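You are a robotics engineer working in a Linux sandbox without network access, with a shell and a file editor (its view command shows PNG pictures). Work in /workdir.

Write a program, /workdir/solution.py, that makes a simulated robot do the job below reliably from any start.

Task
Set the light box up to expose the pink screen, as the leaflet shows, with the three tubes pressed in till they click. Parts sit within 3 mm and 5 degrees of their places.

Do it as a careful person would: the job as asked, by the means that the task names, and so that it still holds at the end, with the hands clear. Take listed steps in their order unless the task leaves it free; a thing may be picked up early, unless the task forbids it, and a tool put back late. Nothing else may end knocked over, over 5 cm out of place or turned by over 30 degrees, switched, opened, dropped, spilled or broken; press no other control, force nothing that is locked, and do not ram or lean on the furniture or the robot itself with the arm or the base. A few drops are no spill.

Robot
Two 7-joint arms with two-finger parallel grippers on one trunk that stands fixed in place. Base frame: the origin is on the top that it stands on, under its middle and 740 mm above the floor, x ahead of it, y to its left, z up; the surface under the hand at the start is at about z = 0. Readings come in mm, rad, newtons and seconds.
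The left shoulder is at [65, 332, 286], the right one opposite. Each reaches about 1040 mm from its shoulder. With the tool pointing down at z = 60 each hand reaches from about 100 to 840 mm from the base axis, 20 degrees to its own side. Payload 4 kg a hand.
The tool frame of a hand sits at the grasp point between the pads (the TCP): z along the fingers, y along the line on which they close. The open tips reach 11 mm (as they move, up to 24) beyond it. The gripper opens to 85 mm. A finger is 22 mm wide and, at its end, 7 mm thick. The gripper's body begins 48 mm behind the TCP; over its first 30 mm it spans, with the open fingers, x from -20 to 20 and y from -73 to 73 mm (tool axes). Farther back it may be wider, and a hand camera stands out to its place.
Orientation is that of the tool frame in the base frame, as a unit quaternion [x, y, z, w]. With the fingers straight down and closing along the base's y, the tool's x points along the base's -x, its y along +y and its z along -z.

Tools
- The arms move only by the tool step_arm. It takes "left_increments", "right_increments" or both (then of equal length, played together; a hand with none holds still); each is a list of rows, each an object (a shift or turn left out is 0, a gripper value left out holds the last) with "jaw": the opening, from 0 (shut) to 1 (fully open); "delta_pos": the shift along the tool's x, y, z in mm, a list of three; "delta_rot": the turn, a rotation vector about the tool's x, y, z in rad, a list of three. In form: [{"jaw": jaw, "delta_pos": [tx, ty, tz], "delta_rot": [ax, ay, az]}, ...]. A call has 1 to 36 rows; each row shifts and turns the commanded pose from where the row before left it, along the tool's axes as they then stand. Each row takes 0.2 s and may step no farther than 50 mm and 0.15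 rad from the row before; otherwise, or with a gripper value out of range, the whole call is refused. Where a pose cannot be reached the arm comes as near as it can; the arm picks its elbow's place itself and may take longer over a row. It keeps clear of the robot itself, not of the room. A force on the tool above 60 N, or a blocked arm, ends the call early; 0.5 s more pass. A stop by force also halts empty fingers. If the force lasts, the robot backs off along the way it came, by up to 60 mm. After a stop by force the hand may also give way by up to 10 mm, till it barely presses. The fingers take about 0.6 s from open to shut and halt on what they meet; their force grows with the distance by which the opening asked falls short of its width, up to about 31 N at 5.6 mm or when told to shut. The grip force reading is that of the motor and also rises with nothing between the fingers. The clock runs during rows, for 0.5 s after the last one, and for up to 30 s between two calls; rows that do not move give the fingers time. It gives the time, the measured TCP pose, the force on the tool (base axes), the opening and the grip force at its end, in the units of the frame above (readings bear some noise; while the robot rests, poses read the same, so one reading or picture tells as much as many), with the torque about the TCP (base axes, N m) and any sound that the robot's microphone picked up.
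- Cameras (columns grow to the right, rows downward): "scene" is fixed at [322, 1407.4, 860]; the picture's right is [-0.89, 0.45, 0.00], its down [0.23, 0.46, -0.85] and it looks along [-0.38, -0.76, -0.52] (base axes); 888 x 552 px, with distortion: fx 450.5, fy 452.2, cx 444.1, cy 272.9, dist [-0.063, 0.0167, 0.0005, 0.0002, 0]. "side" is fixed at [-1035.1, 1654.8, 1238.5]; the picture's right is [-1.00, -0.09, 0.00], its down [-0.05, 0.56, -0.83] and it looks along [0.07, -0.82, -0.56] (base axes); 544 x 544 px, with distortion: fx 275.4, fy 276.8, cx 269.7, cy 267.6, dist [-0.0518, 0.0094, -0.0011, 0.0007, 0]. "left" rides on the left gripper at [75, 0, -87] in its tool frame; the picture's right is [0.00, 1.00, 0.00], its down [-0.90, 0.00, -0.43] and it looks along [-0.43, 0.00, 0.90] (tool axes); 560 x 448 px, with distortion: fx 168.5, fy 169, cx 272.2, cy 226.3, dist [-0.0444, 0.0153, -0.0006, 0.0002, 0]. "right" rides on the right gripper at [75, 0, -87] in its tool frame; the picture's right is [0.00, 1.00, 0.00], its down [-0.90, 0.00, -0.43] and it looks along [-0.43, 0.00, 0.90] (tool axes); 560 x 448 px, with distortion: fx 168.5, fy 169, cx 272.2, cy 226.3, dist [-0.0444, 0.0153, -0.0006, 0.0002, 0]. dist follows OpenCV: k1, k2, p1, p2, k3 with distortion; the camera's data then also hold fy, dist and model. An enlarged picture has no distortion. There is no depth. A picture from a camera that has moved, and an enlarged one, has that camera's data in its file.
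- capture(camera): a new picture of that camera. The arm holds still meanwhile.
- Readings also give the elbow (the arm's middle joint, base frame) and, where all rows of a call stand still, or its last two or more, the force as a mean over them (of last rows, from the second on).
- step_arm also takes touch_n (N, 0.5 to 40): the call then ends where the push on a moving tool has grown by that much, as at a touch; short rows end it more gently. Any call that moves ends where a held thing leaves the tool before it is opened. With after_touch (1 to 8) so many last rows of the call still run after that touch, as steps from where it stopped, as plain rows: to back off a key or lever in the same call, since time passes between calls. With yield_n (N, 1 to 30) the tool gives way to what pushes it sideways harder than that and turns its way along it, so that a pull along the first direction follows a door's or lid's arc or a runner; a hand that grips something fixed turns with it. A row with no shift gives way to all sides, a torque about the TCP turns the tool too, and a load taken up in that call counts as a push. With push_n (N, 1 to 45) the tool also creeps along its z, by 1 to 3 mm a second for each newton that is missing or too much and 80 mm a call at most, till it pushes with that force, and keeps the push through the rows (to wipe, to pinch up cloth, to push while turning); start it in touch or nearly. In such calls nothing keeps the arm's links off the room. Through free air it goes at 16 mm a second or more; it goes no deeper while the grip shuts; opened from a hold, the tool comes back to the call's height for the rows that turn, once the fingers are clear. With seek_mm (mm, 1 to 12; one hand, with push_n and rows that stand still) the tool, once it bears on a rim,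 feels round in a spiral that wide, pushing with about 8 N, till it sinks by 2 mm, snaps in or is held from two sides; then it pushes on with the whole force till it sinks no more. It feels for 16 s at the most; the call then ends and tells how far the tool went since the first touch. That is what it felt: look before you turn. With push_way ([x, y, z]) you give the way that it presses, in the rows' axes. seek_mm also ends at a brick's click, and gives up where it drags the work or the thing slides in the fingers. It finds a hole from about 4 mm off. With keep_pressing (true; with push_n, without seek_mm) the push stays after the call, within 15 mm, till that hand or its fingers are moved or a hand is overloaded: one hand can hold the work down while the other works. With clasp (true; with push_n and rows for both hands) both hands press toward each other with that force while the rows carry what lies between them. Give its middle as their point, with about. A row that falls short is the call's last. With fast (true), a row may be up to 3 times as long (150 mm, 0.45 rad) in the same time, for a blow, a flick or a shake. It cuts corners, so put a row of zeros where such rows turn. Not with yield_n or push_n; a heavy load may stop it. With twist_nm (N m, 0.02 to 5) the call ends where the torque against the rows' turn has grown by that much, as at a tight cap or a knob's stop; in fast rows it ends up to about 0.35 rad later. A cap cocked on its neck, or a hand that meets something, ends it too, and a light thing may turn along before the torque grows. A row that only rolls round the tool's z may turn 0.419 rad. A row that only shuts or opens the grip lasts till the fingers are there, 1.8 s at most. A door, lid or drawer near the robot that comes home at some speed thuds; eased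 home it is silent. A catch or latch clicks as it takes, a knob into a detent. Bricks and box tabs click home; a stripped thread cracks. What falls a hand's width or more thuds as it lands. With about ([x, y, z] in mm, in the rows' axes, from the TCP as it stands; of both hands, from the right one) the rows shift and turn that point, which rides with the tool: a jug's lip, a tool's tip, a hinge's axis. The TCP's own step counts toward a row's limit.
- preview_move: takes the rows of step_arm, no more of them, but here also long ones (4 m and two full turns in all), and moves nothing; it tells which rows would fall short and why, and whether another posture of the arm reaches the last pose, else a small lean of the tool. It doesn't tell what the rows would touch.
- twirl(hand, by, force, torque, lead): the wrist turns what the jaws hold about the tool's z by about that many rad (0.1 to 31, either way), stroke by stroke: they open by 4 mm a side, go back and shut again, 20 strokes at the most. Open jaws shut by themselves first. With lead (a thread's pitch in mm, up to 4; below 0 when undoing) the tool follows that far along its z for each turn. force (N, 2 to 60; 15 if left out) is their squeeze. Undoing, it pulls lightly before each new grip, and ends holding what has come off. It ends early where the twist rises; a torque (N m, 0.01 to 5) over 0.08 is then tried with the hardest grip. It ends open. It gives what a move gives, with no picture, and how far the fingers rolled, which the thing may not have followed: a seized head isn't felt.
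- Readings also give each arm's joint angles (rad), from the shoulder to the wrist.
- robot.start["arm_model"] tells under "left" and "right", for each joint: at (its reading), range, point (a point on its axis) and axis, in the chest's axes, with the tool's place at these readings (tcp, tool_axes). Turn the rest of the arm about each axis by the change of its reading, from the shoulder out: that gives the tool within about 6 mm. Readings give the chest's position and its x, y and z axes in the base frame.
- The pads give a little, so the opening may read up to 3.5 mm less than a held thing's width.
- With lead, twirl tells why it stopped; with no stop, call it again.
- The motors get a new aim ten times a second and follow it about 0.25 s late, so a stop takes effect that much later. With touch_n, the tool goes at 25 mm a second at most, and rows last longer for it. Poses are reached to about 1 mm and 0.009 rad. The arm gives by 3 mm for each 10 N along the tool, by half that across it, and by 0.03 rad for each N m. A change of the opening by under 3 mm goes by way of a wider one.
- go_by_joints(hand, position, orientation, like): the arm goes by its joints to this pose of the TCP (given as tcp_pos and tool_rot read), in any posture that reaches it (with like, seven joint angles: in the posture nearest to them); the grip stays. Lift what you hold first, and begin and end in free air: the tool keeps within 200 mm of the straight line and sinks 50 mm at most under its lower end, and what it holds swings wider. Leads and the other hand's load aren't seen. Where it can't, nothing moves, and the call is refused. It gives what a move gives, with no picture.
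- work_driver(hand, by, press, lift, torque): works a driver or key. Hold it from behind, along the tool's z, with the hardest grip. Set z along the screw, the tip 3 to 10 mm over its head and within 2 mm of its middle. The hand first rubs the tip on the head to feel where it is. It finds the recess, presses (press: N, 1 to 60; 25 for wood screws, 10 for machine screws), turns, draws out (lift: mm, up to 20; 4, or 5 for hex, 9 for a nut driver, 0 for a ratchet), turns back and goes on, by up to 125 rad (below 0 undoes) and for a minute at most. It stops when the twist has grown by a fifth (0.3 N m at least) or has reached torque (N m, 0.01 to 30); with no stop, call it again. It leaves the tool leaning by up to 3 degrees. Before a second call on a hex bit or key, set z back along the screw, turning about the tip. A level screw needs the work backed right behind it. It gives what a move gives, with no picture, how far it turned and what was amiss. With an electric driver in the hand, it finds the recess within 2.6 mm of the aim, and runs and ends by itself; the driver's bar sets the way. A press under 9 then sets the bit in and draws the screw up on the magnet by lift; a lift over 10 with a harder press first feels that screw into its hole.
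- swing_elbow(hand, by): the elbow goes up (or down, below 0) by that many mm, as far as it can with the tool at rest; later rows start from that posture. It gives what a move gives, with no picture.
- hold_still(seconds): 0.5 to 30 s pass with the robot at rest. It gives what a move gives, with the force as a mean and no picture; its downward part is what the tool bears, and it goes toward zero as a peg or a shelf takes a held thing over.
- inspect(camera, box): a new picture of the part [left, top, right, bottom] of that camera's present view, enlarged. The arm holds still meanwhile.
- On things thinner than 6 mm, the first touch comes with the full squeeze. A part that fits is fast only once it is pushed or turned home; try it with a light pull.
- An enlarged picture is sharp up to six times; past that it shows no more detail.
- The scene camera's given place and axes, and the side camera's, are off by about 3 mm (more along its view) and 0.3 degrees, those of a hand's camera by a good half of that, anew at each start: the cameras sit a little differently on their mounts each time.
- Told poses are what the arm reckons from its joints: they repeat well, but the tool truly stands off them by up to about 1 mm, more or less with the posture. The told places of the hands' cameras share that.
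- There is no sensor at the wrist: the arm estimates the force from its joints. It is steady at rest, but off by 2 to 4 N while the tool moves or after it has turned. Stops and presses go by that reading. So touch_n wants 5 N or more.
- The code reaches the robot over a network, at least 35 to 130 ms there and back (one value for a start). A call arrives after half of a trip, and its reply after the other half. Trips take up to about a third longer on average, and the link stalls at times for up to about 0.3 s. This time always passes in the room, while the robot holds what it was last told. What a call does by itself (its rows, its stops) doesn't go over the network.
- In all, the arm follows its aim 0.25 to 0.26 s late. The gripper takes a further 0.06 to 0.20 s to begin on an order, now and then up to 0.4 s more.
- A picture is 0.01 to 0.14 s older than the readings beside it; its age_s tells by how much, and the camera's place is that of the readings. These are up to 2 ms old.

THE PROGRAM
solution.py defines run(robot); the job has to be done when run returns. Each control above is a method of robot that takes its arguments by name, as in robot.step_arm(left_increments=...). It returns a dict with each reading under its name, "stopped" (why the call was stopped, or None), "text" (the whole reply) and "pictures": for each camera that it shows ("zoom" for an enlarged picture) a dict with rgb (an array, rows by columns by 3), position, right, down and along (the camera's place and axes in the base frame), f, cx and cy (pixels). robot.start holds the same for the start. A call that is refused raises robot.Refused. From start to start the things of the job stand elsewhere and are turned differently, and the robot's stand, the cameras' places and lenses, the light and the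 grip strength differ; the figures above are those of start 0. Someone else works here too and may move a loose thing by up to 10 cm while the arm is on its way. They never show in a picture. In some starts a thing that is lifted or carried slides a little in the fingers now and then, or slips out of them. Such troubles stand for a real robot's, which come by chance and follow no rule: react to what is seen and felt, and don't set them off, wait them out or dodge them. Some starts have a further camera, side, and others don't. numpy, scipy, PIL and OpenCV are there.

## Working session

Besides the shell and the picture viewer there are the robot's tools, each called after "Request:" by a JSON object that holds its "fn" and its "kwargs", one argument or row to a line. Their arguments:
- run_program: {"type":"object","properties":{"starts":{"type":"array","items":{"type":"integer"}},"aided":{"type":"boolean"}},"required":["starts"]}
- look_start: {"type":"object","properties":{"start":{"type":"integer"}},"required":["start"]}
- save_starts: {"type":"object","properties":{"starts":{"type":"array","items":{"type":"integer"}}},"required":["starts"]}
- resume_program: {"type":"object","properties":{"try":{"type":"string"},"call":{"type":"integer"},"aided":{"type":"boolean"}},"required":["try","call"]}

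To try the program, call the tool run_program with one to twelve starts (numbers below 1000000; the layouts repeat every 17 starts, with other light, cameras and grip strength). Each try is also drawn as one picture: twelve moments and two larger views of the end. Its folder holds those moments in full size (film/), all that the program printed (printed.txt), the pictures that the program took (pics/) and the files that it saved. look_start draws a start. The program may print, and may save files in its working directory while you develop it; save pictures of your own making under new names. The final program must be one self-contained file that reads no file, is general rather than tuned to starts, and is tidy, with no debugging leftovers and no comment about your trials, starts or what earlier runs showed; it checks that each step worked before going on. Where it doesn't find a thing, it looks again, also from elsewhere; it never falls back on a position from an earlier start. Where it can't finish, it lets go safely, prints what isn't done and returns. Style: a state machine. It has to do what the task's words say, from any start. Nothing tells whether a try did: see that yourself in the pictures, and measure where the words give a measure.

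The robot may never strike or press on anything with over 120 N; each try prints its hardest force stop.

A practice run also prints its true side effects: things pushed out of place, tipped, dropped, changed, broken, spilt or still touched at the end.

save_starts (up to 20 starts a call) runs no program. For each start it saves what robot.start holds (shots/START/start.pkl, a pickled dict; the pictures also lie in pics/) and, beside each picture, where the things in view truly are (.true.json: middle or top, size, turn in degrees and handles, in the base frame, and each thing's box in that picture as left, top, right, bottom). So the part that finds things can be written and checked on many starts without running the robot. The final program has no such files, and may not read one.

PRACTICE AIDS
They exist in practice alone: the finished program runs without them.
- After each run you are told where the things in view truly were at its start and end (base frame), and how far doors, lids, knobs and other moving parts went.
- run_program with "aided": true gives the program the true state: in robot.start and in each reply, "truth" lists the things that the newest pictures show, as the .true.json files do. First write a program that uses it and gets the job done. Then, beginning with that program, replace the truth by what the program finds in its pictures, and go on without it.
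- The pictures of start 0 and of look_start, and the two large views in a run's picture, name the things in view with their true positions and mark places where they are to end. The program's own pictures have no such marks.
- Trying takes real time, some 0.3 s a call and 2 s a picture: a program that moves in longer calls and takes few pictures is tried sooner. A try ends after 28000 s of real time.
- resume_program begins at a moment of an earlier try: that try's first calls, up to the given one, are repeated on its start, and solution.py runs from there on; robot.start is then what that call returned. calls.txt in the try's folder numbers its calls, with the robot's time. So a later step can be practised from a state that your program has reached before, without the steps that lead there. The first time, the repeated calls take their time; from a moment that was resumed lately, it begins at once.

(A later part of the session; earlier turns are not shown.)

```bash
cd /workdir; cat src/p6_job.py
```

```text
# ---------------------------------------------------------------- the job

# A step of the leaflet: the part, what it goes on, its seats there, and the height above a seat at which they first meet.
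Step = namedtuple("Step", "shape base seats entry")
STEPS = [Step(TUBE, BOX, [shift(0, row, CLIP_HEIGHT) for row in CLIP_ROWS], 21.0),
         Step(GLASS, BOX, [shift(z=RIM)], PIN_TOP - RIM),
         Step(SCREEN, GLASS, [shift(z=PANE_TOP)], GLASS.top - PANE_TOP),
         Step(PAD, SCREEN, [shift(z=MESH_TOP)], SCREEN.top - MESH_TOP),
         Step(RING, PAD, [shift(x, 0, PAD_TOP) for x in (PEG_X, -PEG_X)], PEG_TOP - PAD_TOP)]
PARTS = [step.shape for step in STEPS]
BOARDS = [TUBE_BOARD, PAD_BOARD]

# For each thing: how many there are, the usual height of its origin, and how far a first guess at its pose may be off.
Sought = namedtuple("Sought", "count level spread")
SOUGHT = {BOX: Sought(1, 0, (3, 3, 1, 0.3, 0.3, 2)),
          GLASS: Sought(1, 6, (3, 3, 4, 2, 2, 2)),
          SCREEN: Sought(1, 6, (3, 3, 4, 2.5, 2.5, 2)),
          PAD: Sought(1, 5, (3, 3, 4, 3.5, 3.5, 3)),
          TUBE: Sought(3, 12, (3, 3, 4, 0, 4, 3)),
          RING: Sought(2, 4, (4, 4, 4, 12, 12, 0)),
          LYING_RING: Sought(1, 24, (4, 4, 4, 0, 6, 12)),
          PAD_BOARD: Sought(1, 0, (4, 4, 0.3, 0, 0, 2)),
          TUBE_BOARD: Sought(1, 0, (4, 4, 0.3, 0, 0, 2)),
          LEAFLET: Sought(1, 0, (8, 8, 0.3, 0, 0, 2))}
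BASE_SPREAD = (2, 2, 0.7, 0.25, 0.25, 0.5)
BELIEVABLE, SURE = 0.25, 0.42         # scores
MOST_SETBACKS = 15


def survey_poses(hand, visit):
    """Where a hand looks from; each further visit is from other places."""
    side = SIDES[hand]
    x, y, z = ((350, 0, 290), (290, 60, 290), (420, -60, 290))[visit % 3]
    along = [pointing_down(x, side * (y + offset), z, -side * np.pi / 2) for offset in (20, 220, 420)]
    return along + [pointing_down(x - 90, side * (y + 130), z, np.pi)]


def tidied(shape, pose):
    """A measured pose with a tube's roll taken out, a ring's top upward, and not sunk into the table."""
    if shape is TUBE:
        pose = rolled_upright(pose)
    elif shape is RING and pose[2, 2] < -0.55:
        pose = pose @ FLIP
    return raised(pose, max(0, -0.7 - apply(pose, shape.skin)[:, 2].min()))


def sighting(shape, pose, views, others):
    """What the views make of the guess that a thing of that shape lies at that pose."""
    if on_its_side(shape, pose):
        seen = sighting(LYING_RING, rolled_upright(pose @ inverse(AS_RING)), views, others)
        return Thing(RING, rolled_upright(seen.pose) @ AS_RING, seen.score)
    return confirm(Thing(shape, pose), views, SOUGHT[shape].spread, others)


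def search(shape, views, area, others, level, guesses=()):
    """The shape's believable poses in the area, the best first, that are not taken up by its twins or the box."""
    poses = likely_poses(shape, views, area, level, 2 + 2 * SOUGHT[shape].count)
    poses += guesses
    if shape in (BOX, GLASS):
        poses += [pose @ turn(Z, np.pi) for pose in poses]
    found = [sighting(shape, pose, views, others) for pose in poses]
    kept = []
    for thing in sorted(found, key=lambda thing: -thing.score):
        points = apply(thing.pose, shape.skin)
        solids = [other for other in kept + others if other.shape in (shape, BOX)]
        if thing.score > BELIEVABLE and all(solid.distance(points).min() > -3.5 for solid in solids):
            kept.append(Thing(shape, tidied(shape, thing.pose), thing.score))
    return kept


def lying_ring_guesses(views, area, level, count):
    poses = likely_poses(LYING_RING, views, area, level, count)
    return [pose @ turn(Z, yaw) @ AS_RING for pose in poses for yaw in np.arange(4) * np.pi / 4]


def places_after_fall(shape, views, place, others):
    """Guesses at where a part lies that was lost at that place, with known things of its colour left out of view."""
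    lookalikes = (RING, GLASS, BOX, LEAFLET) if shape is RING else (shape,)
    views = [view.without([thing for thing in others if thing.shape in lookalikes]) for view in views]
    guesses = fallen_poses(shape, views, place, others)
    if shape is RING:
        guesses += [pose @ AS_RING for pose in fallen_poses(LYING_RING, views, place, others)]
        guesses += lying_ring_guesses(views, TABLE_AREA, SOUGHT[LYING_RING].level, 12)
    return guesses


def search_boards(views, others):
    """The two boards, which look much alike: the best pair that lies apart, else the best one."""
    found = [search(shape, views, TABLE_AREA, others, 0) for shape in BOARDS]
    choices = [[a, b] for a, b in itertools.product(*found) if gap_between(a.pose, b.pose)[0] > 200]
    choices += [boards[:1] for boards in found]
    return max(choices, key=lambda boards: sum(thing.score for thing in boards))


def misfit(shape, pose, seat):
    """How far a part is from a seat: sideways and in height (mm), and in angle (degrees)."""
    local = inverse(seat) @ pose
    if shape is RING:
        angle = tilt_of(local)
    elif shape is TUBE:
        angle = np.arccos(min(1.0, abs(local[0, 0])))
    else:
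        angle = min(gap_between(alike, local)[1] for alike in alike_poses(shape, np.eye(4)))
    return np.hypot(local[0, 3], local[1, 3]), abs(local[2, 3]), np.degrees(angle)


def lies_on(part, box):
    points = apply(inverse(box.pose) @ part.pose, part.shape.supports)
    return np.all(np.abs(points[:, :2]) < BOX.bounds[:2, 1] - 5, axis=1).any()


def sits_in(part, seat):
    limits = {TUBE: (3.0, 5.0, 4.0), RING: (3.0, 3.0, 5.0)}.get(part.shape, (3.0, 3.0, 2.0))
    return bool(np.all(np.less(misfit(part.shape, part.pose, seat), limits)))


class Job:
    """The state machine. Each state is a method that gives the next state, or None at the end."""

    def __init__(self, robot):
        self.arms = {hand: Arm(robot, hand) for hand in HANDS}
        self.arm = self.arms["right"]
        self.things = [Thing(STAND, np.eye(4))]
        self.seated = {}              # part -> index of its seat
        self.setbacks = 0             # since the last part was seated
        self.surveys = 0
        self.tubes_redone = False
        self.shunned = []             # the (hand, tool pose) of each grip tried since then
        self.step = STEPS[0]
        self.part = self.plan = None
        self.staging = False          # whether the part goes to the table instead of its seat
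        self.held = None              # the held part in the tool frame
        self.pinched = None           # the part's point that was between the fingertips when they shut
        self.rest_push = 0.0          # the force reading while the held part touches nothing
        self.tries = 0                # at seating the held part

    def run(self):
        state = self.survey
        while state and self.setbacks < MOST_SETBACKS:
            try:
                state = state()
            except Trouble as trouble:
                print(f"{state.__name__}: {trouble}")
                self.setbacks += 1
                state = self.recover
        self.finish()

    # ---- what is known

    def all_of(self, shape):
        return [thing for thing in self.things if thing.shape is shape]

    def others(self, *things):
        return [thing for thing in self.things if thing not in things]

    def seated_of(self, shape):
        return [seat for part, seat in self.seated.items() if part.shape is shape]

    @property
    def base(self):
        return self.all_of(self.step.base)[0]

    @property
    def stack(self):
        return self.all_of(BOX) + list(self.seated)

    def move_stack(self, base_pose):
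        """Takes the base to lie at that pose, with all that is fitted under and in it."""
        change = base_pose @ inverse(self.base.pose)
        for thing in self.stack:
            thing.pose = change @ thing.pose

    def measure_base(self, views):
        """Measures what the part goes on, unless that is the box under the glass; tells if it could."""
        seen = fit(self.base, views, BASE_SPREAD, self.others(self.base))
        if seen.score > 0.3 and self.part.shape is not GLASS:
            self.move_stack(seen.pose)
        return seen.score > 0.3

    def free_seats(self):
        taken = self.seated_of(self.step.shape)
        return {index: self.base.pose @ seat for index, seat in enumerate(self.step.seats) if index not in taken}

    def find_again(self, thing, views):
        """A thing's pose, sought at and around its last place; None if it is not in sight."""
        reach = 125 + np.hypot(*thing.shape.bounds[:2, 1])
        area = [(middle - reach, middle + reach) for middle in thing.position[:2]]
        guesses = [thing.pose]
        if on_its_side(thing.shape, thing.pose):
            guesses += lying_ring_guesses(views, area, thing.position[2], 3)
        for found in search(thing.shape, views, area, self.others(thing), thing.position[2], guesses):
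            if found.score > SURE or gap_between(found.pose, thing.pose)[0] < 12:
                return min(alike_poses(thing.shape, found.pose), key=lambda pose: gap_between(pose, thing.pose)[1])
        return None

    def find_all(self, shape, views, before):
        """The things of that shape not yet in place, given all things as they were last known.

        A thing that a later step needs may just be covered, and is then taken to lie where it lay.
        Any other is also sought where it may have fallen, and gets the score 0 if it is not found.
        """
        count = SOUGHT[shape].count - len(self.all_of(shape))
        known = [thing for thing in before if thing.shape is shape and thing not in self.things]
        guesses = [thing.pose for thing in known]
        found = search(shape, views, TABLE_AREA, self.things, SOUGHT[shape].level, guesses) if count else []
        sure = [thing for thing in found if thing.score > SURE]
        lost = [thing for thing in known if all(gap_between(thing.pose, other.pose)[0] > 12 for other in sure)]
        if known and shape is not self.step.shape and all(thing.score for thing in lost):
            return (sure + lost)[:count]
        if lost and shape in PARTS:
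            for thing in lost:
                rest = [other for other in before if other.score and other is not thing]
                guesses += places_after_fall(shape, views, thing.position, rest)
            found = search(shape, views, TABLE_AREA, self.things, SOUGHT[shape].level, guesses)
        unseen = [thing.pose for thing in lost] + [shift(300, 0, 0)] * count
        return (found + [Thing(shape, pose, 0.0) for pose in unseen])[:count]

    def plan_for(self, part, seats):
        """How to move the part to a seat or, when staging, to a free place."""
        others = self.others(part)
        goals = staging_goals(part, others) if self.staging else [] if on_its_side(part.shape, part.pose) else seats
        return plan_move(part, goals, others, self.arm.hand, self.shunned)

    def holds_part(self):
        return self.held is not None and -5 < self.arm.width - self.plan.grip.width < 3

    def measure_held(self, views):
        """Measures how the part lies in the fingers, between whose pads it can slide and turn; tells if it could."""
        arm, held = self.arm, self.held
        if not self.holds_part():
            raise Trouble(f"the {held.shape.name} has left the fingers")
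        guess = Thing(held.shape, arm.pose @ held.pose)
        pivot = inverse(held.pose) @ shift(z=finger_reach(arm.width) - 6)
        sag, swivel = {GLASS: (1.8, 0.6), SCREEN: (0.7, 0.3), PAD: (0.4, 1.0)}.get(held.shape, (0.4, 0.4))
        steady, slid = (fit(guess, views, spread, self.stack, pivot=pivot) for spread in (
            (1, 0.4, 1, sag, 1.5, swivel), (4, 0.4, 4, sag, 6, swivel * (4 if held.shape is PAD else 1))))
        hanging = apply(inverse(arm.pose) @ slid.pose, self.pinched)[2] > finger_reach(arm.width) - 3.5
        best = slid if hanging and slid.score > steady.score + 0.05 else steady
        self.part.pose = best.pose if best.score > BELIEVABLE else guess.pose
        held.pose = inverse(arm.pose) @ self.part.pose
        return best.score > BELIEVABLE

    # ---- moving

    def rise(self, arm):
        """Takes an empty hand up to where it may go by its joints."""
        if arm.pose[2, 3] < HIGH - 10:
            arm.follow([self.high_over(arm.hand, arm.pose)])

    def high_over(self, hand, tool):
        """The pose from which a hand comes down to that one: behind or over it, or else nearer the open room."""
        def merit(pose):
            way = [blend(pose, tool, share) for share in (0, 0.25, 0.5, 0.75)]
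            return np.sum([(strain(hand, on) < np.inf, hand_room(on, 85, self.things) > 0) for on in way])

        height = max(0, HIGH - tool[2, 3])
        inward = unit((OPEN_ROOM[hand] - tool)[:2, 3])
        poses = [backed_off(tool, height / max(-tool[2, 2], 0.5)), raised(tool, height)]
        return max((shift(*aside * inward) @ pose for aside in (0, 40, 90) for pose in poses), key=merit)

    def park(self, arm):
        if not arm.parked:
            self.rise(arm)
            arm.fly(PARKS[arm.hand])
            arm.parked = True

    def take_up(self, hand):
        """Makes that hand the working one, with the other out of its way."""
        for arm in self.arms.values():
            if arm.hand != hand:
                self.park(arm)
        self.arm = self.arms[hand]

    def travel(self, goal):
        """Takes the empty working hand to goal: a short way directly, a long one from above."""
        arm = self.arm
        near = np.all(np.less(gap_between(arm.pose, goal), (150, 0.8)))
        poses = route(arm.hand, arm.pose, goal, arm.width, self.things) if near else None
        if poses is None:
            self.rise(arm)
            arm.fly(self.high_over(arm.hand, goal))
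        arm.go(*poses or [goal])

    def vantage(self, tool):
        """A pose behind and beside that one, from which the camera sees the place from another side."""
        poses = [backed_off(tool, back) @ shift(y=aside) for back in (120, 90) for aside in (55, -55)]
        usable = [pose for pose in poses if hand_room(pose, self.arm.width, self.things) > 10]
        return min(usable + [backed_off(tool, HOVER)], key=lambda pose: round(min(strain(self.arm.hand, pose), 99) / 2))

    def look_twice(self, tool):
        """Measures the part from two places behind that tool pose; tells whether it lay as expected."""
        part, expected, looks = self.part, self.part.pose, []
        for pose in (self.vantage(tool), backed_off(tool, 45), None):
            if pose is not None:
                self.travel(pose)
                looks.append(self.arm.look(outline(part) if looks else None))
            seen = self.find_again(part, sum(looks, []) if pose is None else looks[-1])
            if seen is None:
                raise Trouble(f"the {part.shape.name} is not in sight")
            if pose is None or gap_between(seen, expected)[0] > 12:
                part.pose = seen
                break
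        return np.all(np.less(gap_between(part.pose, expected), (8, 0.25)))

    def tool_over(self, goal, height):
        return raised(tool_for(self.held.shape, goal, inverse(self.held.pose)), height)

    def carry_to(self, goal, height):
        arm = self.arm
        poses = route(arm.hand, arm.pose, self.tool_over(goal, height), arm.width, self.others(self.part), self.held)
        if poses is None:
            raise Trouble(f"no way to carry the {self.part.shape.name}")
        arm.go(*poses)

    def let_go(self):
        """Opens the fingers a little, with no load on them."""
        arm = self.arm
        arm.ease(self.rest_push + (0 if self.part.shape is TUBE else 3))
        self.part.pose = tidied(self.part.shape, arm.pose @ self.held.pose)
        self.held = None
        arm.set_jaws(max(arm.width, self.plan.grip.width) + 9)

    def draw_back(self):
        self.arm.follow([backed_off(self.arm.aim, 24)], step=6)
        self.arm.follow([backed_off(self.arm.aim, HOVER - 24)])

    # ---- states

    def survey(self):
        """Looks over the whole table with both hands and finds the things not yet in place."""
        views = []
        for hand in sorted(HANDS, key=lambda hand: hand != self.arm.hand):
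            self.take_up(hand)
            arm = self.arm
            self.rise(arm)
            arm.set_jaws(85)
            shots = []
            for pose in survey_poses(hand, self.surveys):
                arm.fly(pose)
                shots.append((arm.picture(), arm.pose))
            arm.mount = calibrate_mount([picture for picture, _ in shots])
            views += [View(picture, tool, arm.mount, arm.width) for picture, tool in shots]
        self.surveys += 1
        before, self.things = self.things, self.all_of(STAND) + (self.stack if self.seated else [])
        base_pose = self.find_again(self.base, views) if self.seated else None
        if base_pose is not None:
            self.move_stack(base_pose)
        for shape in [BOX, LEAFLET] + PARTS[1:-1] + [TUBE, RING]:
            self.things += self.find_all(shape, views, before)
        self.things += search_boards(views, self.things)
        missing = [thing.shape.name for thing in self.things if not thing.score and thing.shape is not LEAFLET]
        self.things = [thing for thing in self.things if thing.score or thing.shape is not LEAFLET]
        if missing:
            raise Trouble("not found: " + ", ".join(missing))
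        return self.choose

    def choose(self):
        """Picks the next part by the leaflet's order, first one that lies on the box, and plans how to move it."""
        clicked_in = sum(arm.clicks for arm in self.arms.values())
        if clicked_in < len(self.seated) and not self.seated_of(GLASS) and not self.tubes_redone:
            print("choose: a tube has popped out of its clips")
            self.seated, self.tubes_redone = {}, True
        steps = [step for step in STEPS if set(self.all_of(step.shape)) - set(self.seated)]
        if not steps:
            return None
        self.step = steps[0]
        loose = [part for part in self.all_of(self.step.shape) if part not in self.seated]
        loose = [part for part in loose if lies_on(part, self.stack[0])] or loose
        seats = [(0.01 * index, pose) for index, seat in self.free_seats().items()
                 for pose in alike_poses(self.step.shape, seat)]
        for self.staging in (False, True):
            plans = [(self.plan_for(part, seats), part) for part in loose]
            plans = [(plan, part) for plan, part in plans if plan]
            if plans:
                self.plan, self.part = min(plans, key=lambda pair: pair[0].cost)
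                return self.sight_pins if self.part.shape is GLASS and not self.staging else self.approach
        self.part = loose[0]
        return self.push

    def sight_pins(self):
        """Measures the box with the hand that is to bring the glass, which will hide it."""
        box, plan = self.base, self.plan
        self.take_up(plan.hand)
        self.arm.set_jaws(85)
        tool, views = plan.goal @ plan.grip.pose, []
        for pose in (self.vantage(raised(tool, 30)), backed_off(tool, HOVER)):
            self.travel(pose)
            views += self.arm.look(outline(box))
        seen = fit(box, views, SOUGHT[BOX].spread, self.others(box))
        if seen.score < 0.35:
            raise Trouble("the light box cannot be made out")
        self.plan = plan._replace(goal=seen.pose @ inverse(box.pose) @ plan.goal)
        self.move_stack(seen.pose)
        as_known, opposite = (fit(Thing(PINS, box.pose @ turn(Z, yaw)), views, (0.3, 0.3, 0.3, 0, 0, 0.1),
                                  self.others(box)).score for yaw in (0, np.pi))
        if opposite < as_known + 0.2:
            return self.approach
        box.pose = box.pose @ turn(Z, np.pi)
        self.setbacks += 1
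        return self.choose

    def push(self):
        """Slides a tube that no grip can reach along its length."""
        part = self.part
        push = plan_push(part, self.others(part)) if part.shape is TUBE else None
        if push is None:
            return self.make_room
        hand, start, end = push
        self.take_up(hand)
        arm, planned_for = self.arm, part.position
        self.setbacks += 1
        arm.set_jaws(85)
        if not self.look_twice(shift(*(part.position - start[:3, 3]) * (1, 1, 0)) @ raised(start, 45)):
            return self.choose
        start, end = (shift(*(part.position - planned_for) * (1, 1, 0)) @ pose for pose in (start, end))
        arm.set_jaws(0)
        self.travel(backed_off(start, HOVER))
        arm.go(backed_off(start, 32), within=0.9)
        if arm.feel(start) > 4:
            raise Trouble("the fingers met something beside the tube")
        arm.feel(end, 8)
        way = (arm.pose[:3, 3] - start[:3, 3]) * (1, 1, 0)
        part.pose = shift(*unit(way) * max(0, np.linalg.norm(way) - 10)) @ part.pose
        arm.follow([blend(arm.aim, start, 3 / max(gap_between(arm.aim, start)[0], 3))])
        self.draw_back()
        return self.choose

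    def make_room(self):
        """Plans to put aside a loose neighbour of a part that cannot be got at."""
        stuck = self.part
        points = apply(stuck.pose, stuck.shape.skin)
        loose = [thing for thing in self.others(stuck, *self.seated) if thing.shape in PARTS]
        for part in sorted(loose, key=lambda thing: thing.distance(points).min())[:2]:
            self.plan, self.part = self.plan_for(part, []), part
            if self.plan:
                return self.approach
        raise Trouble(f"no way to get at the {stuck.shape.name}")

    def approach(self):
        """Brings the open hand over the part and makes sure of where the part lies."""
        part, grip = self.part, self.plan.grip
        self.take_up(self.plan.hand)
        self.arm.set_jaws(grip.opening)
        self.shunned.append((self.plan.hand, part.pose @ grip.pose))
        as_expected = self.look_twice(part.pose @ grip.pose)
        if as_expected and visit_cost(self.arm.hand, part.pose @ grip.pose, grip.opening - 2, self.things, LIFT) < np.inf:
            return self.grip
        self.shunned.pop()
        self.setbacks += 0.5
        return self.choose

    def grip(self):
        """Lowers the fingers round the part, shuts them and lifts it."""
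        arm, part, grip = self.arm, self.part, self.plan.grip
        tool = part.pose @ grip.pose
        arm.go(backed_off(tool, 32), within=0.9)
        left = arm.feel(tool)
        if left > 2.5:
            raise Trouble(f"the fingers met something {left:.0f} mm before their place")
        arm.set_jaws(0)
        if not -5 < arm.width - grip.width < 3:
            raise Trouble(f"the fingers shut to {arm.width:.1f} mm, not {grip.width:.0f}")
        in_hand = inverse(arm.pose) @ part.pose
        in_hand[1, 3] = inverse(grip.pose)[1, 3]
        self.held, self.tries = Thing(part.shape, in_hand), 0
        self.pinched = apply(inverse(in_hand), finger_reach(grip.width) * Z)
        arm.follow([raised(arm.aim, LIFT + 10 * (part.shape is GLASS))], step=6)
        return self.carry

    def carry(self):
        """Carries the part low over the table to above its place."""
        self.measure_held(self.arm.look())
        self.carry_to(self.plan.goal, 25 if self.staging else self.step.entry + 22)
        return self.put_down if self.staging else self.align

    def put_down(self):
        """Sets the part down on the table to grip it anew."""
        self.measure_held(self.arm.look())
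        self.rest_push = self.arm.push
        self.arm.feel(self.tool_over(self.plan.goal, -BOARD_TOP))
        self.let_go()
        self.draw_back()
        self.setbacks += 1
        return self.choose

    def align(self):
        """Lines the part up just over its seat, measuring both in the same pictures."""
        arm, base = self.arm, self.base
        seat = inverse(base.pose) @ self.plan.goal
        for look in range(5):
            held = Thing(self.held.shape, arm.pose @ self.held.pose)
            views = arm.look(np.r_[outline(held), outline(base)] if look else None)
            if not self.measure_held(views):
                raise Trouble(f"the {held.shape.name} cannot be made out in the fingers")
            if not self.measure_base(views):
                raise Trouble(f"the {base.shape.name} cannot be made out")
            self.plan = self.plan._replace(goal=base.pose @ seat)
            over = self.tool_over(self.plan.goal, self.step.entry + 5)
            distance, angle = gap_between(arm.pose, over)
            arm.go(over, within=1.0)
            if look and distance < 2 and angle < 0.025:
                return self.seat
        raise Trouble(f"the {self.part.shape.name} does not come to rest in the fingers")

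    def seat(self):
        """Lowers the part till its seat bears it."""
        arm, part, goal = self.arm, self.part, self.plan.goal
        self.rest_push, arm.clicked = arm.push, False
        self.tries += 1
        arm.feel(self.tool_over(goal, -5), 14 if part.shape is TUBE else 7)
        self.measure_held(arm.look())
        if arm.clicked and part.shape is TUBE or misfit(part.shape, part.pose, goal)[1] < 2.5:
            return self.release if self.step.base is BOX else self.centre
        if self.tries >= 4:
            raise Trouble(f"the {part.shape.name} does not go in")
        print(f"seat: the {part.shape.name} stopped short of its seat")
        arm.follow([raised(arm.aim, goal[2, 3] + self.step.entry + 15 - part.position[2])], step=6)
        return self.align

    def centre(self):
        """Slides the seated part to its place as reckoned from the glass, lest the play in the stack add up."""
        arm, part, glass = self.arm, self.part, self.all_of(GLASS)[0]
        for _ in range(3):
            views = arm.look(outline(glass))
            self.measure_held(views)
            seen = fit(glass, views, BASE_SPREAD, self.others(glass))
            ways = [(apply(seen.pose, seat[:3, 3]) - part.position)[:2] for seat in self.step.seats]
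            way = min(ways, key=np.linalg.norm)
            if seen.score < 0.5 or np.linalg.norm(way) < (1.2 if part.shape is RING else 0.7):
                break
            goal = shift(*way.clip(-1.5, 1.5)) @ arm.aim
            arm.follow([raised(arm.aim, 3), raised(goal, 3), goal])
        return self.release

    def release(self):
        """Lets go of the seated part; a tube has to have clicked and to stay so."""
        self.let_go()
        return self.press if self.part.shape is TUBE and not self.arm.clicked else self.check

    def press(self):
        """Takes the tube in its clips again and presses it down."""
        arm = self.arm
        self.tries += 1
        if self.tries > 7:
            raise Trouble("the tube does not click in")
        self.rest_push = arm.push
        arm.set_jaws(0)
        self.held = Thing(TUBE, inverse(arm.pose) @ self.part.pose)
        arm.press(12 + 3 * self.tries)
        return self.release

    def check(self):
        """Sees whether the part sits in its place."""
        arm, part = self.arm, self.part
        self.draw_back()
        arm.set_jaws(85)
        views = arm.look(np.r_[outline(part), outline(self.base)])
        self.measure_base(views)
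        seen = fit(part, views, np.multiply(SOUGHT[part.shape].spread, 0.4), self.others(part))
        part.pose = seen.pose
        for index, seat in self.free_seats().items():
            if seen.score > 0.3 and sits_in(part, seat) and (arm.clicked or part.shape is not TUBE):
                self.seated[part], self.setbacks, self.shunned = index, 0, []
                print(f"the {part.shape.name} is in place")
                return self.choose
        raise Trouble(f"the {part.shape.name} does not sit right")

    def recover(self):
        """Empties the hand and takes it clear, to begin anew from a look over the table."""
        arm = self.arm
        arm.rest()
        if self.holds_part():
            self.put_back()
        elif self.held:
            self.part.pose, self.held = arm.pose @ self.held.pose, None
        elif arm.reading("grip_force") > 10:
            arm.set_jaws(arm.width + 9)
        self.draw_back()
        return self.survey

    def put_back(self):
        """Lays the held part down on a free place nearby, or else right below."""
        arm, part, others = self.arm, self.part, self.others(self.part)
        try:
            arm.follow([raised(arm.aim, 25)], step=6)
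            part.pose = arm.pose @ self.held.pose
            _, place = best_goal(arm.hand, part, self.plan.grip, staging_goals(part, others), others, np.inf)
            if place is not None:
                self.carry_to(place, 25)
        except Trouble as trouble:
            print(f"put_back: {trouble}")
        self.rest_push = arm.push
        arm.feel(raised(arm.aim, 15 - arm.aim[2, 3]))
        self.let_go()

    def finish(self):
        """Takes both hands clear and tells what is not done."""
        for action in [self.recover] * bool(self.held) + [partial(self.park, arm) for arm in self.arms.values()]:
            try:
                action()
            except Trouble as trouble:
                print(f"finish: {trouble}")
        undone = [shape.name for shape in PARTS for _ in range(SOUGHT[shape].count - len(self.seated_of(shape)))]
        print("not done: " + ", ".join(undone) if undone else "the light box is set up")


def run(robot):
    Job(robot).run()
```

```bash
cd /workdir; cat src/p1_geometry.py src/p2_shapes.py
```

```text
"""Sets up the light box: tubes, film glass, pink screen, pressure pad and ring weights.

Lengths are in mm, angles in rad unless a name says degrees, poses are 4 x 4 matrices
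in the robot's base frame. A part's own frame lies in the middle of its underside with
x along its length; a tube's lies in its centre.
"""
import copy
import itertools
import re
from collections import namedtuple
from functools import cached_property, lru_cache, partial

import cv2
import numpy as np
from scipy.ndimage import gaussian_filter1d
from scipy.spatial.transform import Rotation

X, Y, Z = np.eye(3)
SIDES = {"left": 1, "right": -1}
HANDS = tuple(SIDES)


class Trouble(Exception):
    """A step did not go as planned."""


# ---------------------------------------------------------------- poses

def make_pose(rotation=np.eye(3), position=(0, 0, 0)):
    pose = np.eye(4)
    pose[:3, :3], pose[:3, 3] = rotation, position
    return pose


def shift(x=0.0, y=0.0, z=0.0):
    return make_pose(position=(x, y, z))


def turn(axis, angle):
    return make_pose(cv2.Rodrigues(np.asarray(axis, float) * angle)[0])


def inverse(pose):
    return make_pose(pose[:3, :3].T, -pose[:3, :3].T @ pose[:3, 3])


def apply(pose, points):
    return np.asarray(points, float) @ pose[:3, :3].T + pose[:3, 3]


def unit(vectors):
    return vectors / np.maximum(np.linalg.norm(vectors, axis=-1, keepdims=True), 1e-9)


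def yaw_of(pose):
    return np.arctan2(pose[1, 0], pose[0, 0])


def tilt_of(pose):
    return np.arccos(np.clip(pose[2, 2], -1, 1))


def rotation_between(a, b):
    """The rotation vector from a to b, in a's axes."""
    return Rotation.from_matrix(a[:3, :3].T @ b[:3, :3]).as_rotvec()


def gap_between(a, b):
    """How far two poses differ: (mm, rad)."""
    return np.linalg.norm(a[:3, 3] - b[:3, 3]), np.linalg.norm(rotation_between(a, b))


def blend(a, b, share):
    pose = a @ turn(rotation_between(a, b), share)
    pose[:3, 3] = a[:3, 3] + share * (b[:3, 3] - a[:3, 3])
    return pose


def pointing_down(x, y, z, yaw):
    """The tool upright, with its camera on the side opposite to the direction yaw."""
    return shift(x, y, z) @ turn(Z, yaw) @ turn(Y, np.pi)


# ---------------------------------------------------------------- shapes

def grid(*ranges, step):
    """Points that fill a block given by its (low, high) ranges."""
    axes = [np.linspace(low, high, int(np.ceil((high - low) / step)) + 1) for low, high in ranges]
    return np.stack(np.meshgrid(*axes), -1).reshape(-1, 3)


def mirrored(points):
    """The points with their mirror images in x and y."""
    return np.concatenate([np.asarray(points, float) * (a, b, 1) for a in (1, -1) for b in (1, -1)])


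class Shape:
    """A thing's solids, the edges that show in pictures and its spots of known colour."""

    def __init__(self, name, top=0.0, turns=(0,)):
        self.name = name
        self.top = top                        # height of the face by which it is found
        self.turns = np.radians(turns)        # the yaws that are tried in a search
        self.blocks, self.panes, self.rods, self.spots = [], [], [], []
        self.edges = np.empty((0, 3, 3))      # point, tangent, way to the darker side if known

    def block(self, x, y, z, clear=False):
        (self.panes if clear else self.blocks).append(np.sort(np.array([x, y, z], float)))

    def frame(self, outer, inner, z):
        for side in (1, -1):
            self.block((side * inner[0], side * outer[0]), (-outer[1], outer[1]), z)
            self.block((-outer[0], outer[0]), (side * inner[1], side * outer[1]), z)

    def rod(self, centre, axis, radius, length):
        self.rods.append((np.array(centre, float), axis, radius, length / 2))

    def line(self, start, end, darker=(0, 0, 0), step=7.0):
        start, end = np.array(start, float), np.array(end, float)
        count = max(4, int(np.linalg.norm(end - start) / step))
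        rows = [(start + share * (end - start), unit(end - start), darker)
                for share in (np.arange(count) + 0.5) / count]
        self.edges = np.concatenate([self.edges, rows])

    def rectangle(self, half, z, dark_inside=0, step=7.0):
        x, y = half
        for side in (1, -1):
            self.line((2 - x, side * y, z), (x - 2, side * y, z), -side * dark_inside * Y, step)
            self.line((side * x, 2 - y, z), (side * x, y - 2, z), -side * dark_inside * X, step)

    def circle(self, centre, axis, radius, count, dark_inside=0):
        angles = (np.arange(count)[:, None] + 0.5) * 2 * np.pi / count
        out = np.cos(angles) * Y + np.sin(angles) * np.cross(axis, Y)
        rows = np.stack([centre + radius * out, np.cross(axis, out), -dark_inside * out], 1)
        self.edges = np.concatenate([self.edges, rows])

    def spot(self, colour, points, wanted=True):
        self.spots.append((colour, np.array(points, float), wanted))

    @property
    def colours(self):
        return sorted({colour for colour, _, _ in self.spots})

    @cached_property
    def bounds(self):
        ends = [np.stack([centre - size, centre + size], 1) for centre, axis, radius, half in self.rods
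                for size in [axis * half + (1 - axis) * radius]]
        ends = np.array(ends + self.blocks + self.panes or [np.zeros((3, 2))])
        return np.stack([ends[:, :, 0].min(0), ends[:, :, 1].max(0)], 1)

    @cached_property
    def skin(self):
        """Points all over the thing, for tests of clearance."""
        points = [grid(*block, step=12) for block in self.blocks + self.panes]
        for centre, axis, radius, half in self.rods:
            round_it = [apply(turn(axis, k * np.pi / 6), radius * Y) for k in range(12)] + [np.zeros(3)]
            points += [centre + along * axis + round_it
                       for along in np.linspace(-half, half, int(half / 3) + 2)]
        return np.concatenate(points)

    @cached_property
    def filling(self):
        """Points that densely fill the thing, as far up as a fallen part may lie."""
        points = grid(*self.bounds.clip(max=[[np.inf], [np.inf], [100]]), step=2.5)
        return points[self.distance(points) < 0.3]

    @cached_property
    def middle(self):
        return self.filling.mean(0)

    @cached_property
    def supports(self):
        """Few points, spread evenly over the thing, on which it may come to lie."""
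        chosen, gaps = [self.skin[0]], np.inf
        while len(chosen) < 160 and np.max(gaps) > 7:
            gaps = np.minimum(gaps, np.linalg.norm(self.skin - chosen[-1], axis=1))
            chosen.append(self.skin[gaps.argmax()])
        return np.array(chosen)

    def distance(self, points, opaque_only=False):
        """How far points in the thing's frame lie outside it at least; below 0 inside."""
        def outside(block, p):
            gaps = np.maximum(block[:, 0] - p, p - block[:, 1])
            return np.maximum(np.maximum(gaps[:, 0], gaps[:, 1]), gaps[:, 2])

        result = outside(self.bounds, points)
        near = result < (0 if opaque_only else 60)
        if near.any():
            p = points[near]
            gaps = [outside(block, p) for block in self.blocks + ([] if opaque_only else self.panes)]
            for centre, axis, radius, half in self.rods:
                along = (p - centre) @ axis
                across = np.sqrt(np.abs(((p - centre) ** 2).sum(1) - along ** 2))
                gaps.append(np.maximum(np.abs(along) - half, across - radius))
            result[near] = np.min(gaps, 0)
        return result

    def edges_from(self, eye):
        """The edges together with the outlines of the round solids as seen from eye."""
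        rows = [self.edges]
        for centre, axis, radius, half in self.rods:
            toward = (eye - centre) * (1 - axis)
            share = radius / max(np.linalg.norm(toward), radius)
            toward = unit(toward)
            for side in (1, -1):
                out = share * toward + side * np.sqrt(1 - share ** 2) * np.cross(axis, toward)
                rows.append([(centre + radius * out + along * axis, axis, np.zeros(3))
                             for along in np.linspace(2 - half, half - 2, int(half / 2.5) + 1)])
        return np.concatenate(rows)


BOARD_TOP, RIM, PIN_TOP, PIN_X, PIN_Y = 9.0, 52.0, 65.0, 108.0, 40.0
CLIP_ROWS, CLIP_HEIGHT = (0.0, 44.0, -44.0), 30.0
PANE_TOP, MESH_TOP, PAD_TOP, PEG_X, PEG_TOP = 5.0, 1.0, 28.0, 38.0, 68.0
HALF_TURN, FULL_TURN = np.arange(0, 180, 4), np.arange(0, 360, 4)


def pins(name="pins"):
    shape = Shape(name, RIM, HALF_TURN)
    for side in (1, -1):
        shape.rod((side * PIN_X, PIN_Y, (RIM + PIN_TOP - 1) / 2), Z, 3.9, PIN_TOP - 1 - RIM)
        shape.circle((side * PIN_X, PIN_Y, PIN_TOP - 1), Z, 3.7, 12)
    return shape


def light_box():
    shape = pins("light box")
    shape.frame((120, 85), (96.6, 73.6), (0, RIM - 0.4))
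    shape.rectangle((120, 85), RIM - 0.4)
    shape.rectangle((96.8, 73.8), RIM - 0.4)
    shape.rectangle((120, 85), 0.5, dark_inside=1)
    for side, row in itertools.product((1, -1), CLIP_ROWS):
        shape.block((side * 73, side * 85), (row - 11, row + 11), (0, 43))
        for jaw in (1, -1):
            shape.block((side * 57, side * 69), (row + jaw * 9, row + jaw * 14), (0, 39))
    rim = mirrored([(108, y, RIM) for y in (10, 25, 60, 75)] + [(x, 79, RIM) for x in (15, 45, 75)])
    shape.spot("grey", rim)
    shape.spot("light", rim, wanted=False)
    shape.spot("grey", mirrored([(x, 22, RIM - 10) for x in (10, 30, 50)]))
    return shape


def lamp_tube():
    shape = Shape("tube", 0, HALF_TURN)
    shape.rod((0, 0, 0), X, 7.5, 108)
    for side in (1, -1):
        shape.rod((side * 62.7, 0, 0), X, 8, 17.6)
        shape.circle((side * 53.8, 0, 0), X, 7.9, 16)
        shape.circle((side * 71.6, 0, 0), X, 7.9, 16)
    for y, z in ((0, 8), (4, 7), (-4, 7)):
        shape.spot("purple", [(x, y, z) for x in range(-48, 49, 8)])
    shape.spot("purple", mirrored([(x, 15, 0) for x in (10, 25, 40)]), wanted=False)
    shape.spot("purple", mirrored([(x, 1, 8) for x in (64, 68)]), wanted=False)
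    return shape


def film_glass():
    shape = Shape("film glass", 16, HALF_TURN)
    shape.frame((120, 85), (96, 73), (0, 16))
    shape.block((-96, 96), (-73, 73), (0, PANE_TOP), clear=True)
    shape.rectangle((120, 84.8), 16)
    shape.rectangle((95.9, 73), 16)
    shape.rectangle((120, 85), 0, step=14)
    for side in (1, -1):
        shape.circle((side * PIN_X, PIN_Y, 16), Z, 4.5, 12, dark_inside=1)
    bars = mirrored([(108, y, 16) for y in (10, 25, 60, 75)] + [(x, 79, 16) for x in (15, 45, 75)])
    shape.spot("grey", bars)
    shape.spot("dark", [(side * PIN_X, PIN_Y, 16) for side in (1, -1)])
    shape.spot("dark", [(side * PIN_X, -PIN_Y, 16) for side in (1, -1)], wanted=False)
    return shape


def pink_screen():
    shape = Shape("screen", 24, HALF_TURN)
    shape.frame((94.5, 71.5), (74.5, 51.5), (0, 24))
    shape.block((-74.5, 74.5), (-51.5, 51.5), (0, MESH_TOP))
    shape.rectangle((94.5, 71.5), 24)
    shape.rectangle((74.8, 51.8), 24)
    shape.rectangle((94.5, 71.5), 1, step=14)
    shape.rectangle((74.5, 51.5), MESH_TOP + 0.7, step=14)
    shape.spot("pink", mirrored([(x, y, MESH_TOP) for x in (10, 30, 50) for y in (10, 28)]))
    shape.spot("wood", mirrored([(85, y, 24) for y in (15, 45)] + [(x, 62, 24) for x in (20, 60)]))
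    return shape


def pressure_pad():
    shape = Shape("pad", PAD_TOP, HALF_TURN)
    shape.block((-72.6, 72.6), (-49.6, 49.6), (2, 20))
    shape.block((-70, 70), (-47, 47), (0, PAD_TOP))
    shape.rectangle((70, 47), PAD_TOP, step=5)
    shape.rectangle((72.6, 49.6), 2, dark_inside=1, step=10)
    for side in (1, -1):
        shape.rod((side * PEG_X, 0, (PAD_TOP + PEG_TOP - 1) / 2), Z, 7.7, PEG_TOP - 1 - PAD_TOP)
        shape.circle((side * PEG_X, 0, PEG_TOP - 1), Z, 7.8, 16)
    shape.spot("wood", mirrored([(x, y, PAD_TOP) for x in (10, 35, 60) for y in (20, 38)]))
    shape.spot("dim", mirrored([(73, y, 12) for y in (10, 25, 40)] + [(x, 50, 12) for x in (15, 35, 55)]))
    return shape


def ring_weight():
    shape = Shape("ring", 28)
    shape.rod((0, 0, 14), Z, 21, 28)
    shape.circle((0, 0, 28), Z, 21, 32)
    shape.circle((0, 0, 28), Z, 8.6, 20, dark_inside=1)
    shape.circle((0, 0, 0), Z, 21, 24)
    shape.circle((0, 0, 0), Z, 8.6, 12, dark_inside=1)
    face = mirrored([(14, 4, 28), (10.5, 10.5, 28), (4, 14, 28)])
    shape.spot("grey", face)
    shape.spot("dark", mirrored([(2.5, 2.5, 28)]))
    shape.spot("dark", face, wanted=False)
    return shape


def lying_ring():
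    """A ring on its side, with its frame like a tube's. Its flat faces then mirror the table."""
    shape = Shape("lying ring", 10, HALF_TURN)
    shape.rod((0, 0, 0), X, 21, 28)
    for side in (1, -1):
        shape.circle((side * 14, 0, 0), X, 21, 24)
        shape.circle((side * 14, 0, 0), X, 8.6, 12, dark_inside=1)
    for y, z in ((4, 21), (14, 16)):
        shape.spot("grey", mirrored([(x, y, z) for x in (3, 7, 11)]))
    shape.spot("grey", mirrored([(20, y, 18) for y in (3, 8, 13)]), wanted=False)
    shape.spot("grey", mirrored([(x, 30, 8) for x in (3, 7, 11)]), wanted=False)
    return shape


def board(half, cradles=()):
    shape = Shape("board", BOARD_TOP, np.arange(-110, -69, 2))
    shape.block((-half[0], half[0]), (-half[1], half[1]), (0, BOARD_TOP))
    shape.rectangle(half, BOARD_TOP, dark_inside=1, step=12)
    for x, y in cradles:
        shape.block((x - 3, x + 3), (y - 11.5, y + 11.5), (9, 12))
        for side in (1, -1):
            shape.block((x - 3, x + 3), (y + side * 8.5, y + side * 11.5), (9, 23))
    along_y, along_x = np.arange(10, half[1], 20), np.arange(10, half[0], 20)
    for inset, wanted in ((8, True), (-8, False)):
        shape.spot("brown", mirrored([(half[0] - inset, y, 9) for y in along_y]
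                                     + [(x, half[1] - inset, 9) for x in along_x]), wanted)
    return shape


def leaflet():
    shape = Shape("leaflet", 10, np.arange(-110, -69, 2))
    foot, rise = -96, np.array([0, 186, 265])
    for share in np.linspace(0, 1, 15)[:-1]:
        shape.block((-210, 210), (foot + share * rise[1], -foot), (0, share * rise[2] + 20))
    shape.line((-208, foot, 1), (208, foot, 1), -Y, step=12)
    for side in (1, -1):
        shape.line((side * 210, foot, 0), (side * 210, foot, 0) + 0.8 * rise, step=12)
    shape.spot("paper", [(x, foot, 0) + 0.04 * rise for x in range(-200, 201, 20)])
    shape.spot("paper", [(x, foot - 12, 0) for x in range(-200, 201, 20)], wanted=False)
    shape.spot("paper", [(x, foot, 0) + 0.04 * rise for x in (-235, -225, 225, 235)], wanted=False)
    return shape


def open_fingers():
    """The outline of the fully open gripper in the tool frame."""
    shape = Shape("fingers")
    outline = [((-10.97, 42.92, 3.27), (-10.98, 42.9, -22.24), Y), ((4.95, 42.44, 10.09), (-5.05, 42.52, 10.24), Y),
               ((17.01, 28.46, -50.61), (17.14, 21.21, -59.12), Y), ((11.87, 73.96, -43.56), (12.06, 70.71, -67.64), -Y),
               ((-12.23, 62.24, -42.86), (-12.4, 59.09, -67.52), Y), ((16.81, 36.24, -59.86), (16.8, 28.54, -68.91), -Y),
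               ((9.92, 6.61, -48.73), (9.73, 12.12, -48.33), -Z), ((8.52, 32.81, -68.47), (8.23, 35.18, -71.45), -Y)]
    for start, end, darker in outline:
        for flip in (np.array([1, 1, 1]), np.array([1, -1, 1])):
            shape.line(start * flip, end * flip, darker * flip, np.linalg.norm(np.subtract(end, start)) / 8.5)
    return shape


def robot_stand():
    """The arms' columns and the mast between them."""
    shape = Shape("stand")
    shape.rod((0, 0, 45), Z, 46, 90)
    shape.block((-250, 25), (-35, 35), (90, 800))
    for side in (1, -1):
        shape.rod((60, side * 330, 170), Z, 48, 340)
    return shape


BOX, TUBE, GLASS, SCREEN, PAD, RING = (light_box(), lamp_tube(), film_glass(), pink_screen(),
                                       pressure_pad(), ring_weight())
TUBE_BOARD = board((130, 155), [(x, y) for x in (-60, 60) for y in (-51.5, -93.5, -135.5)])
PAD_BOARD = board((125, 155))
LEAFLET, PINS, FINGERS, STAND, LYING_RING = leaflet(), pins(), open_fingers(), robot_stand(), lying_ring()
AS_RING = turn(Y, np.pi / 2) @ shift(z=-14)       # a ring's own frame in that of a lying ring
FLIP = shift(z=RING.top) @ turn(X, np.pi)         # swaps a ring's faces


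class Thing:
    """A shape at a pose, with how well the pictures bore that out (0 to 1)."""

    def __init__(self, shape, pose, score=1.0):
        self.shape, self.pose, self.score = shape, pose, score

    @property
    def position(self):
        return self.pose[:3, 3]

    def distance(self, points, opaque_only=False):
        return self.shape.distance(apply(inverse(self.pose), points), opaque_only)


def finger_reach(opening):
    """How far the fingertips stand beyond the TCP."""
    return 24.3 - 57.15 + np.sqrt(57.15 ** 2 - (opening / 2 - 5.5) ** 2)


def gripper_blocks(opening):
    """The fingers, their links and the palm as blocks in the tool frame."""
    w, tip = opening / 2, finger_reach(opening)
    inner = max(w / 2, min(w, 7))
    finger = [((-11, 11), (w, w + 7), (tip - 38, tip)),
              ((-8, 8), (w + 7, w + 13), (tip - 40, tip - 6.5)),
              ((-15, 15), (w, w + 27), (tip - 48, tip - 39)),
              ((-19, 19), (inner, min(w + 42, 75)), (tip - 62, tip - 48)),
              ((-19, 19), (inner, 66 + w / 4.7), (-88, tip - 62))]
    other = [(x, (-y[1], -y[0]), z) for x, y, z in finger]
    return finger + other + [((-19, 19), (-42, 42), (-93, -46))]
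```

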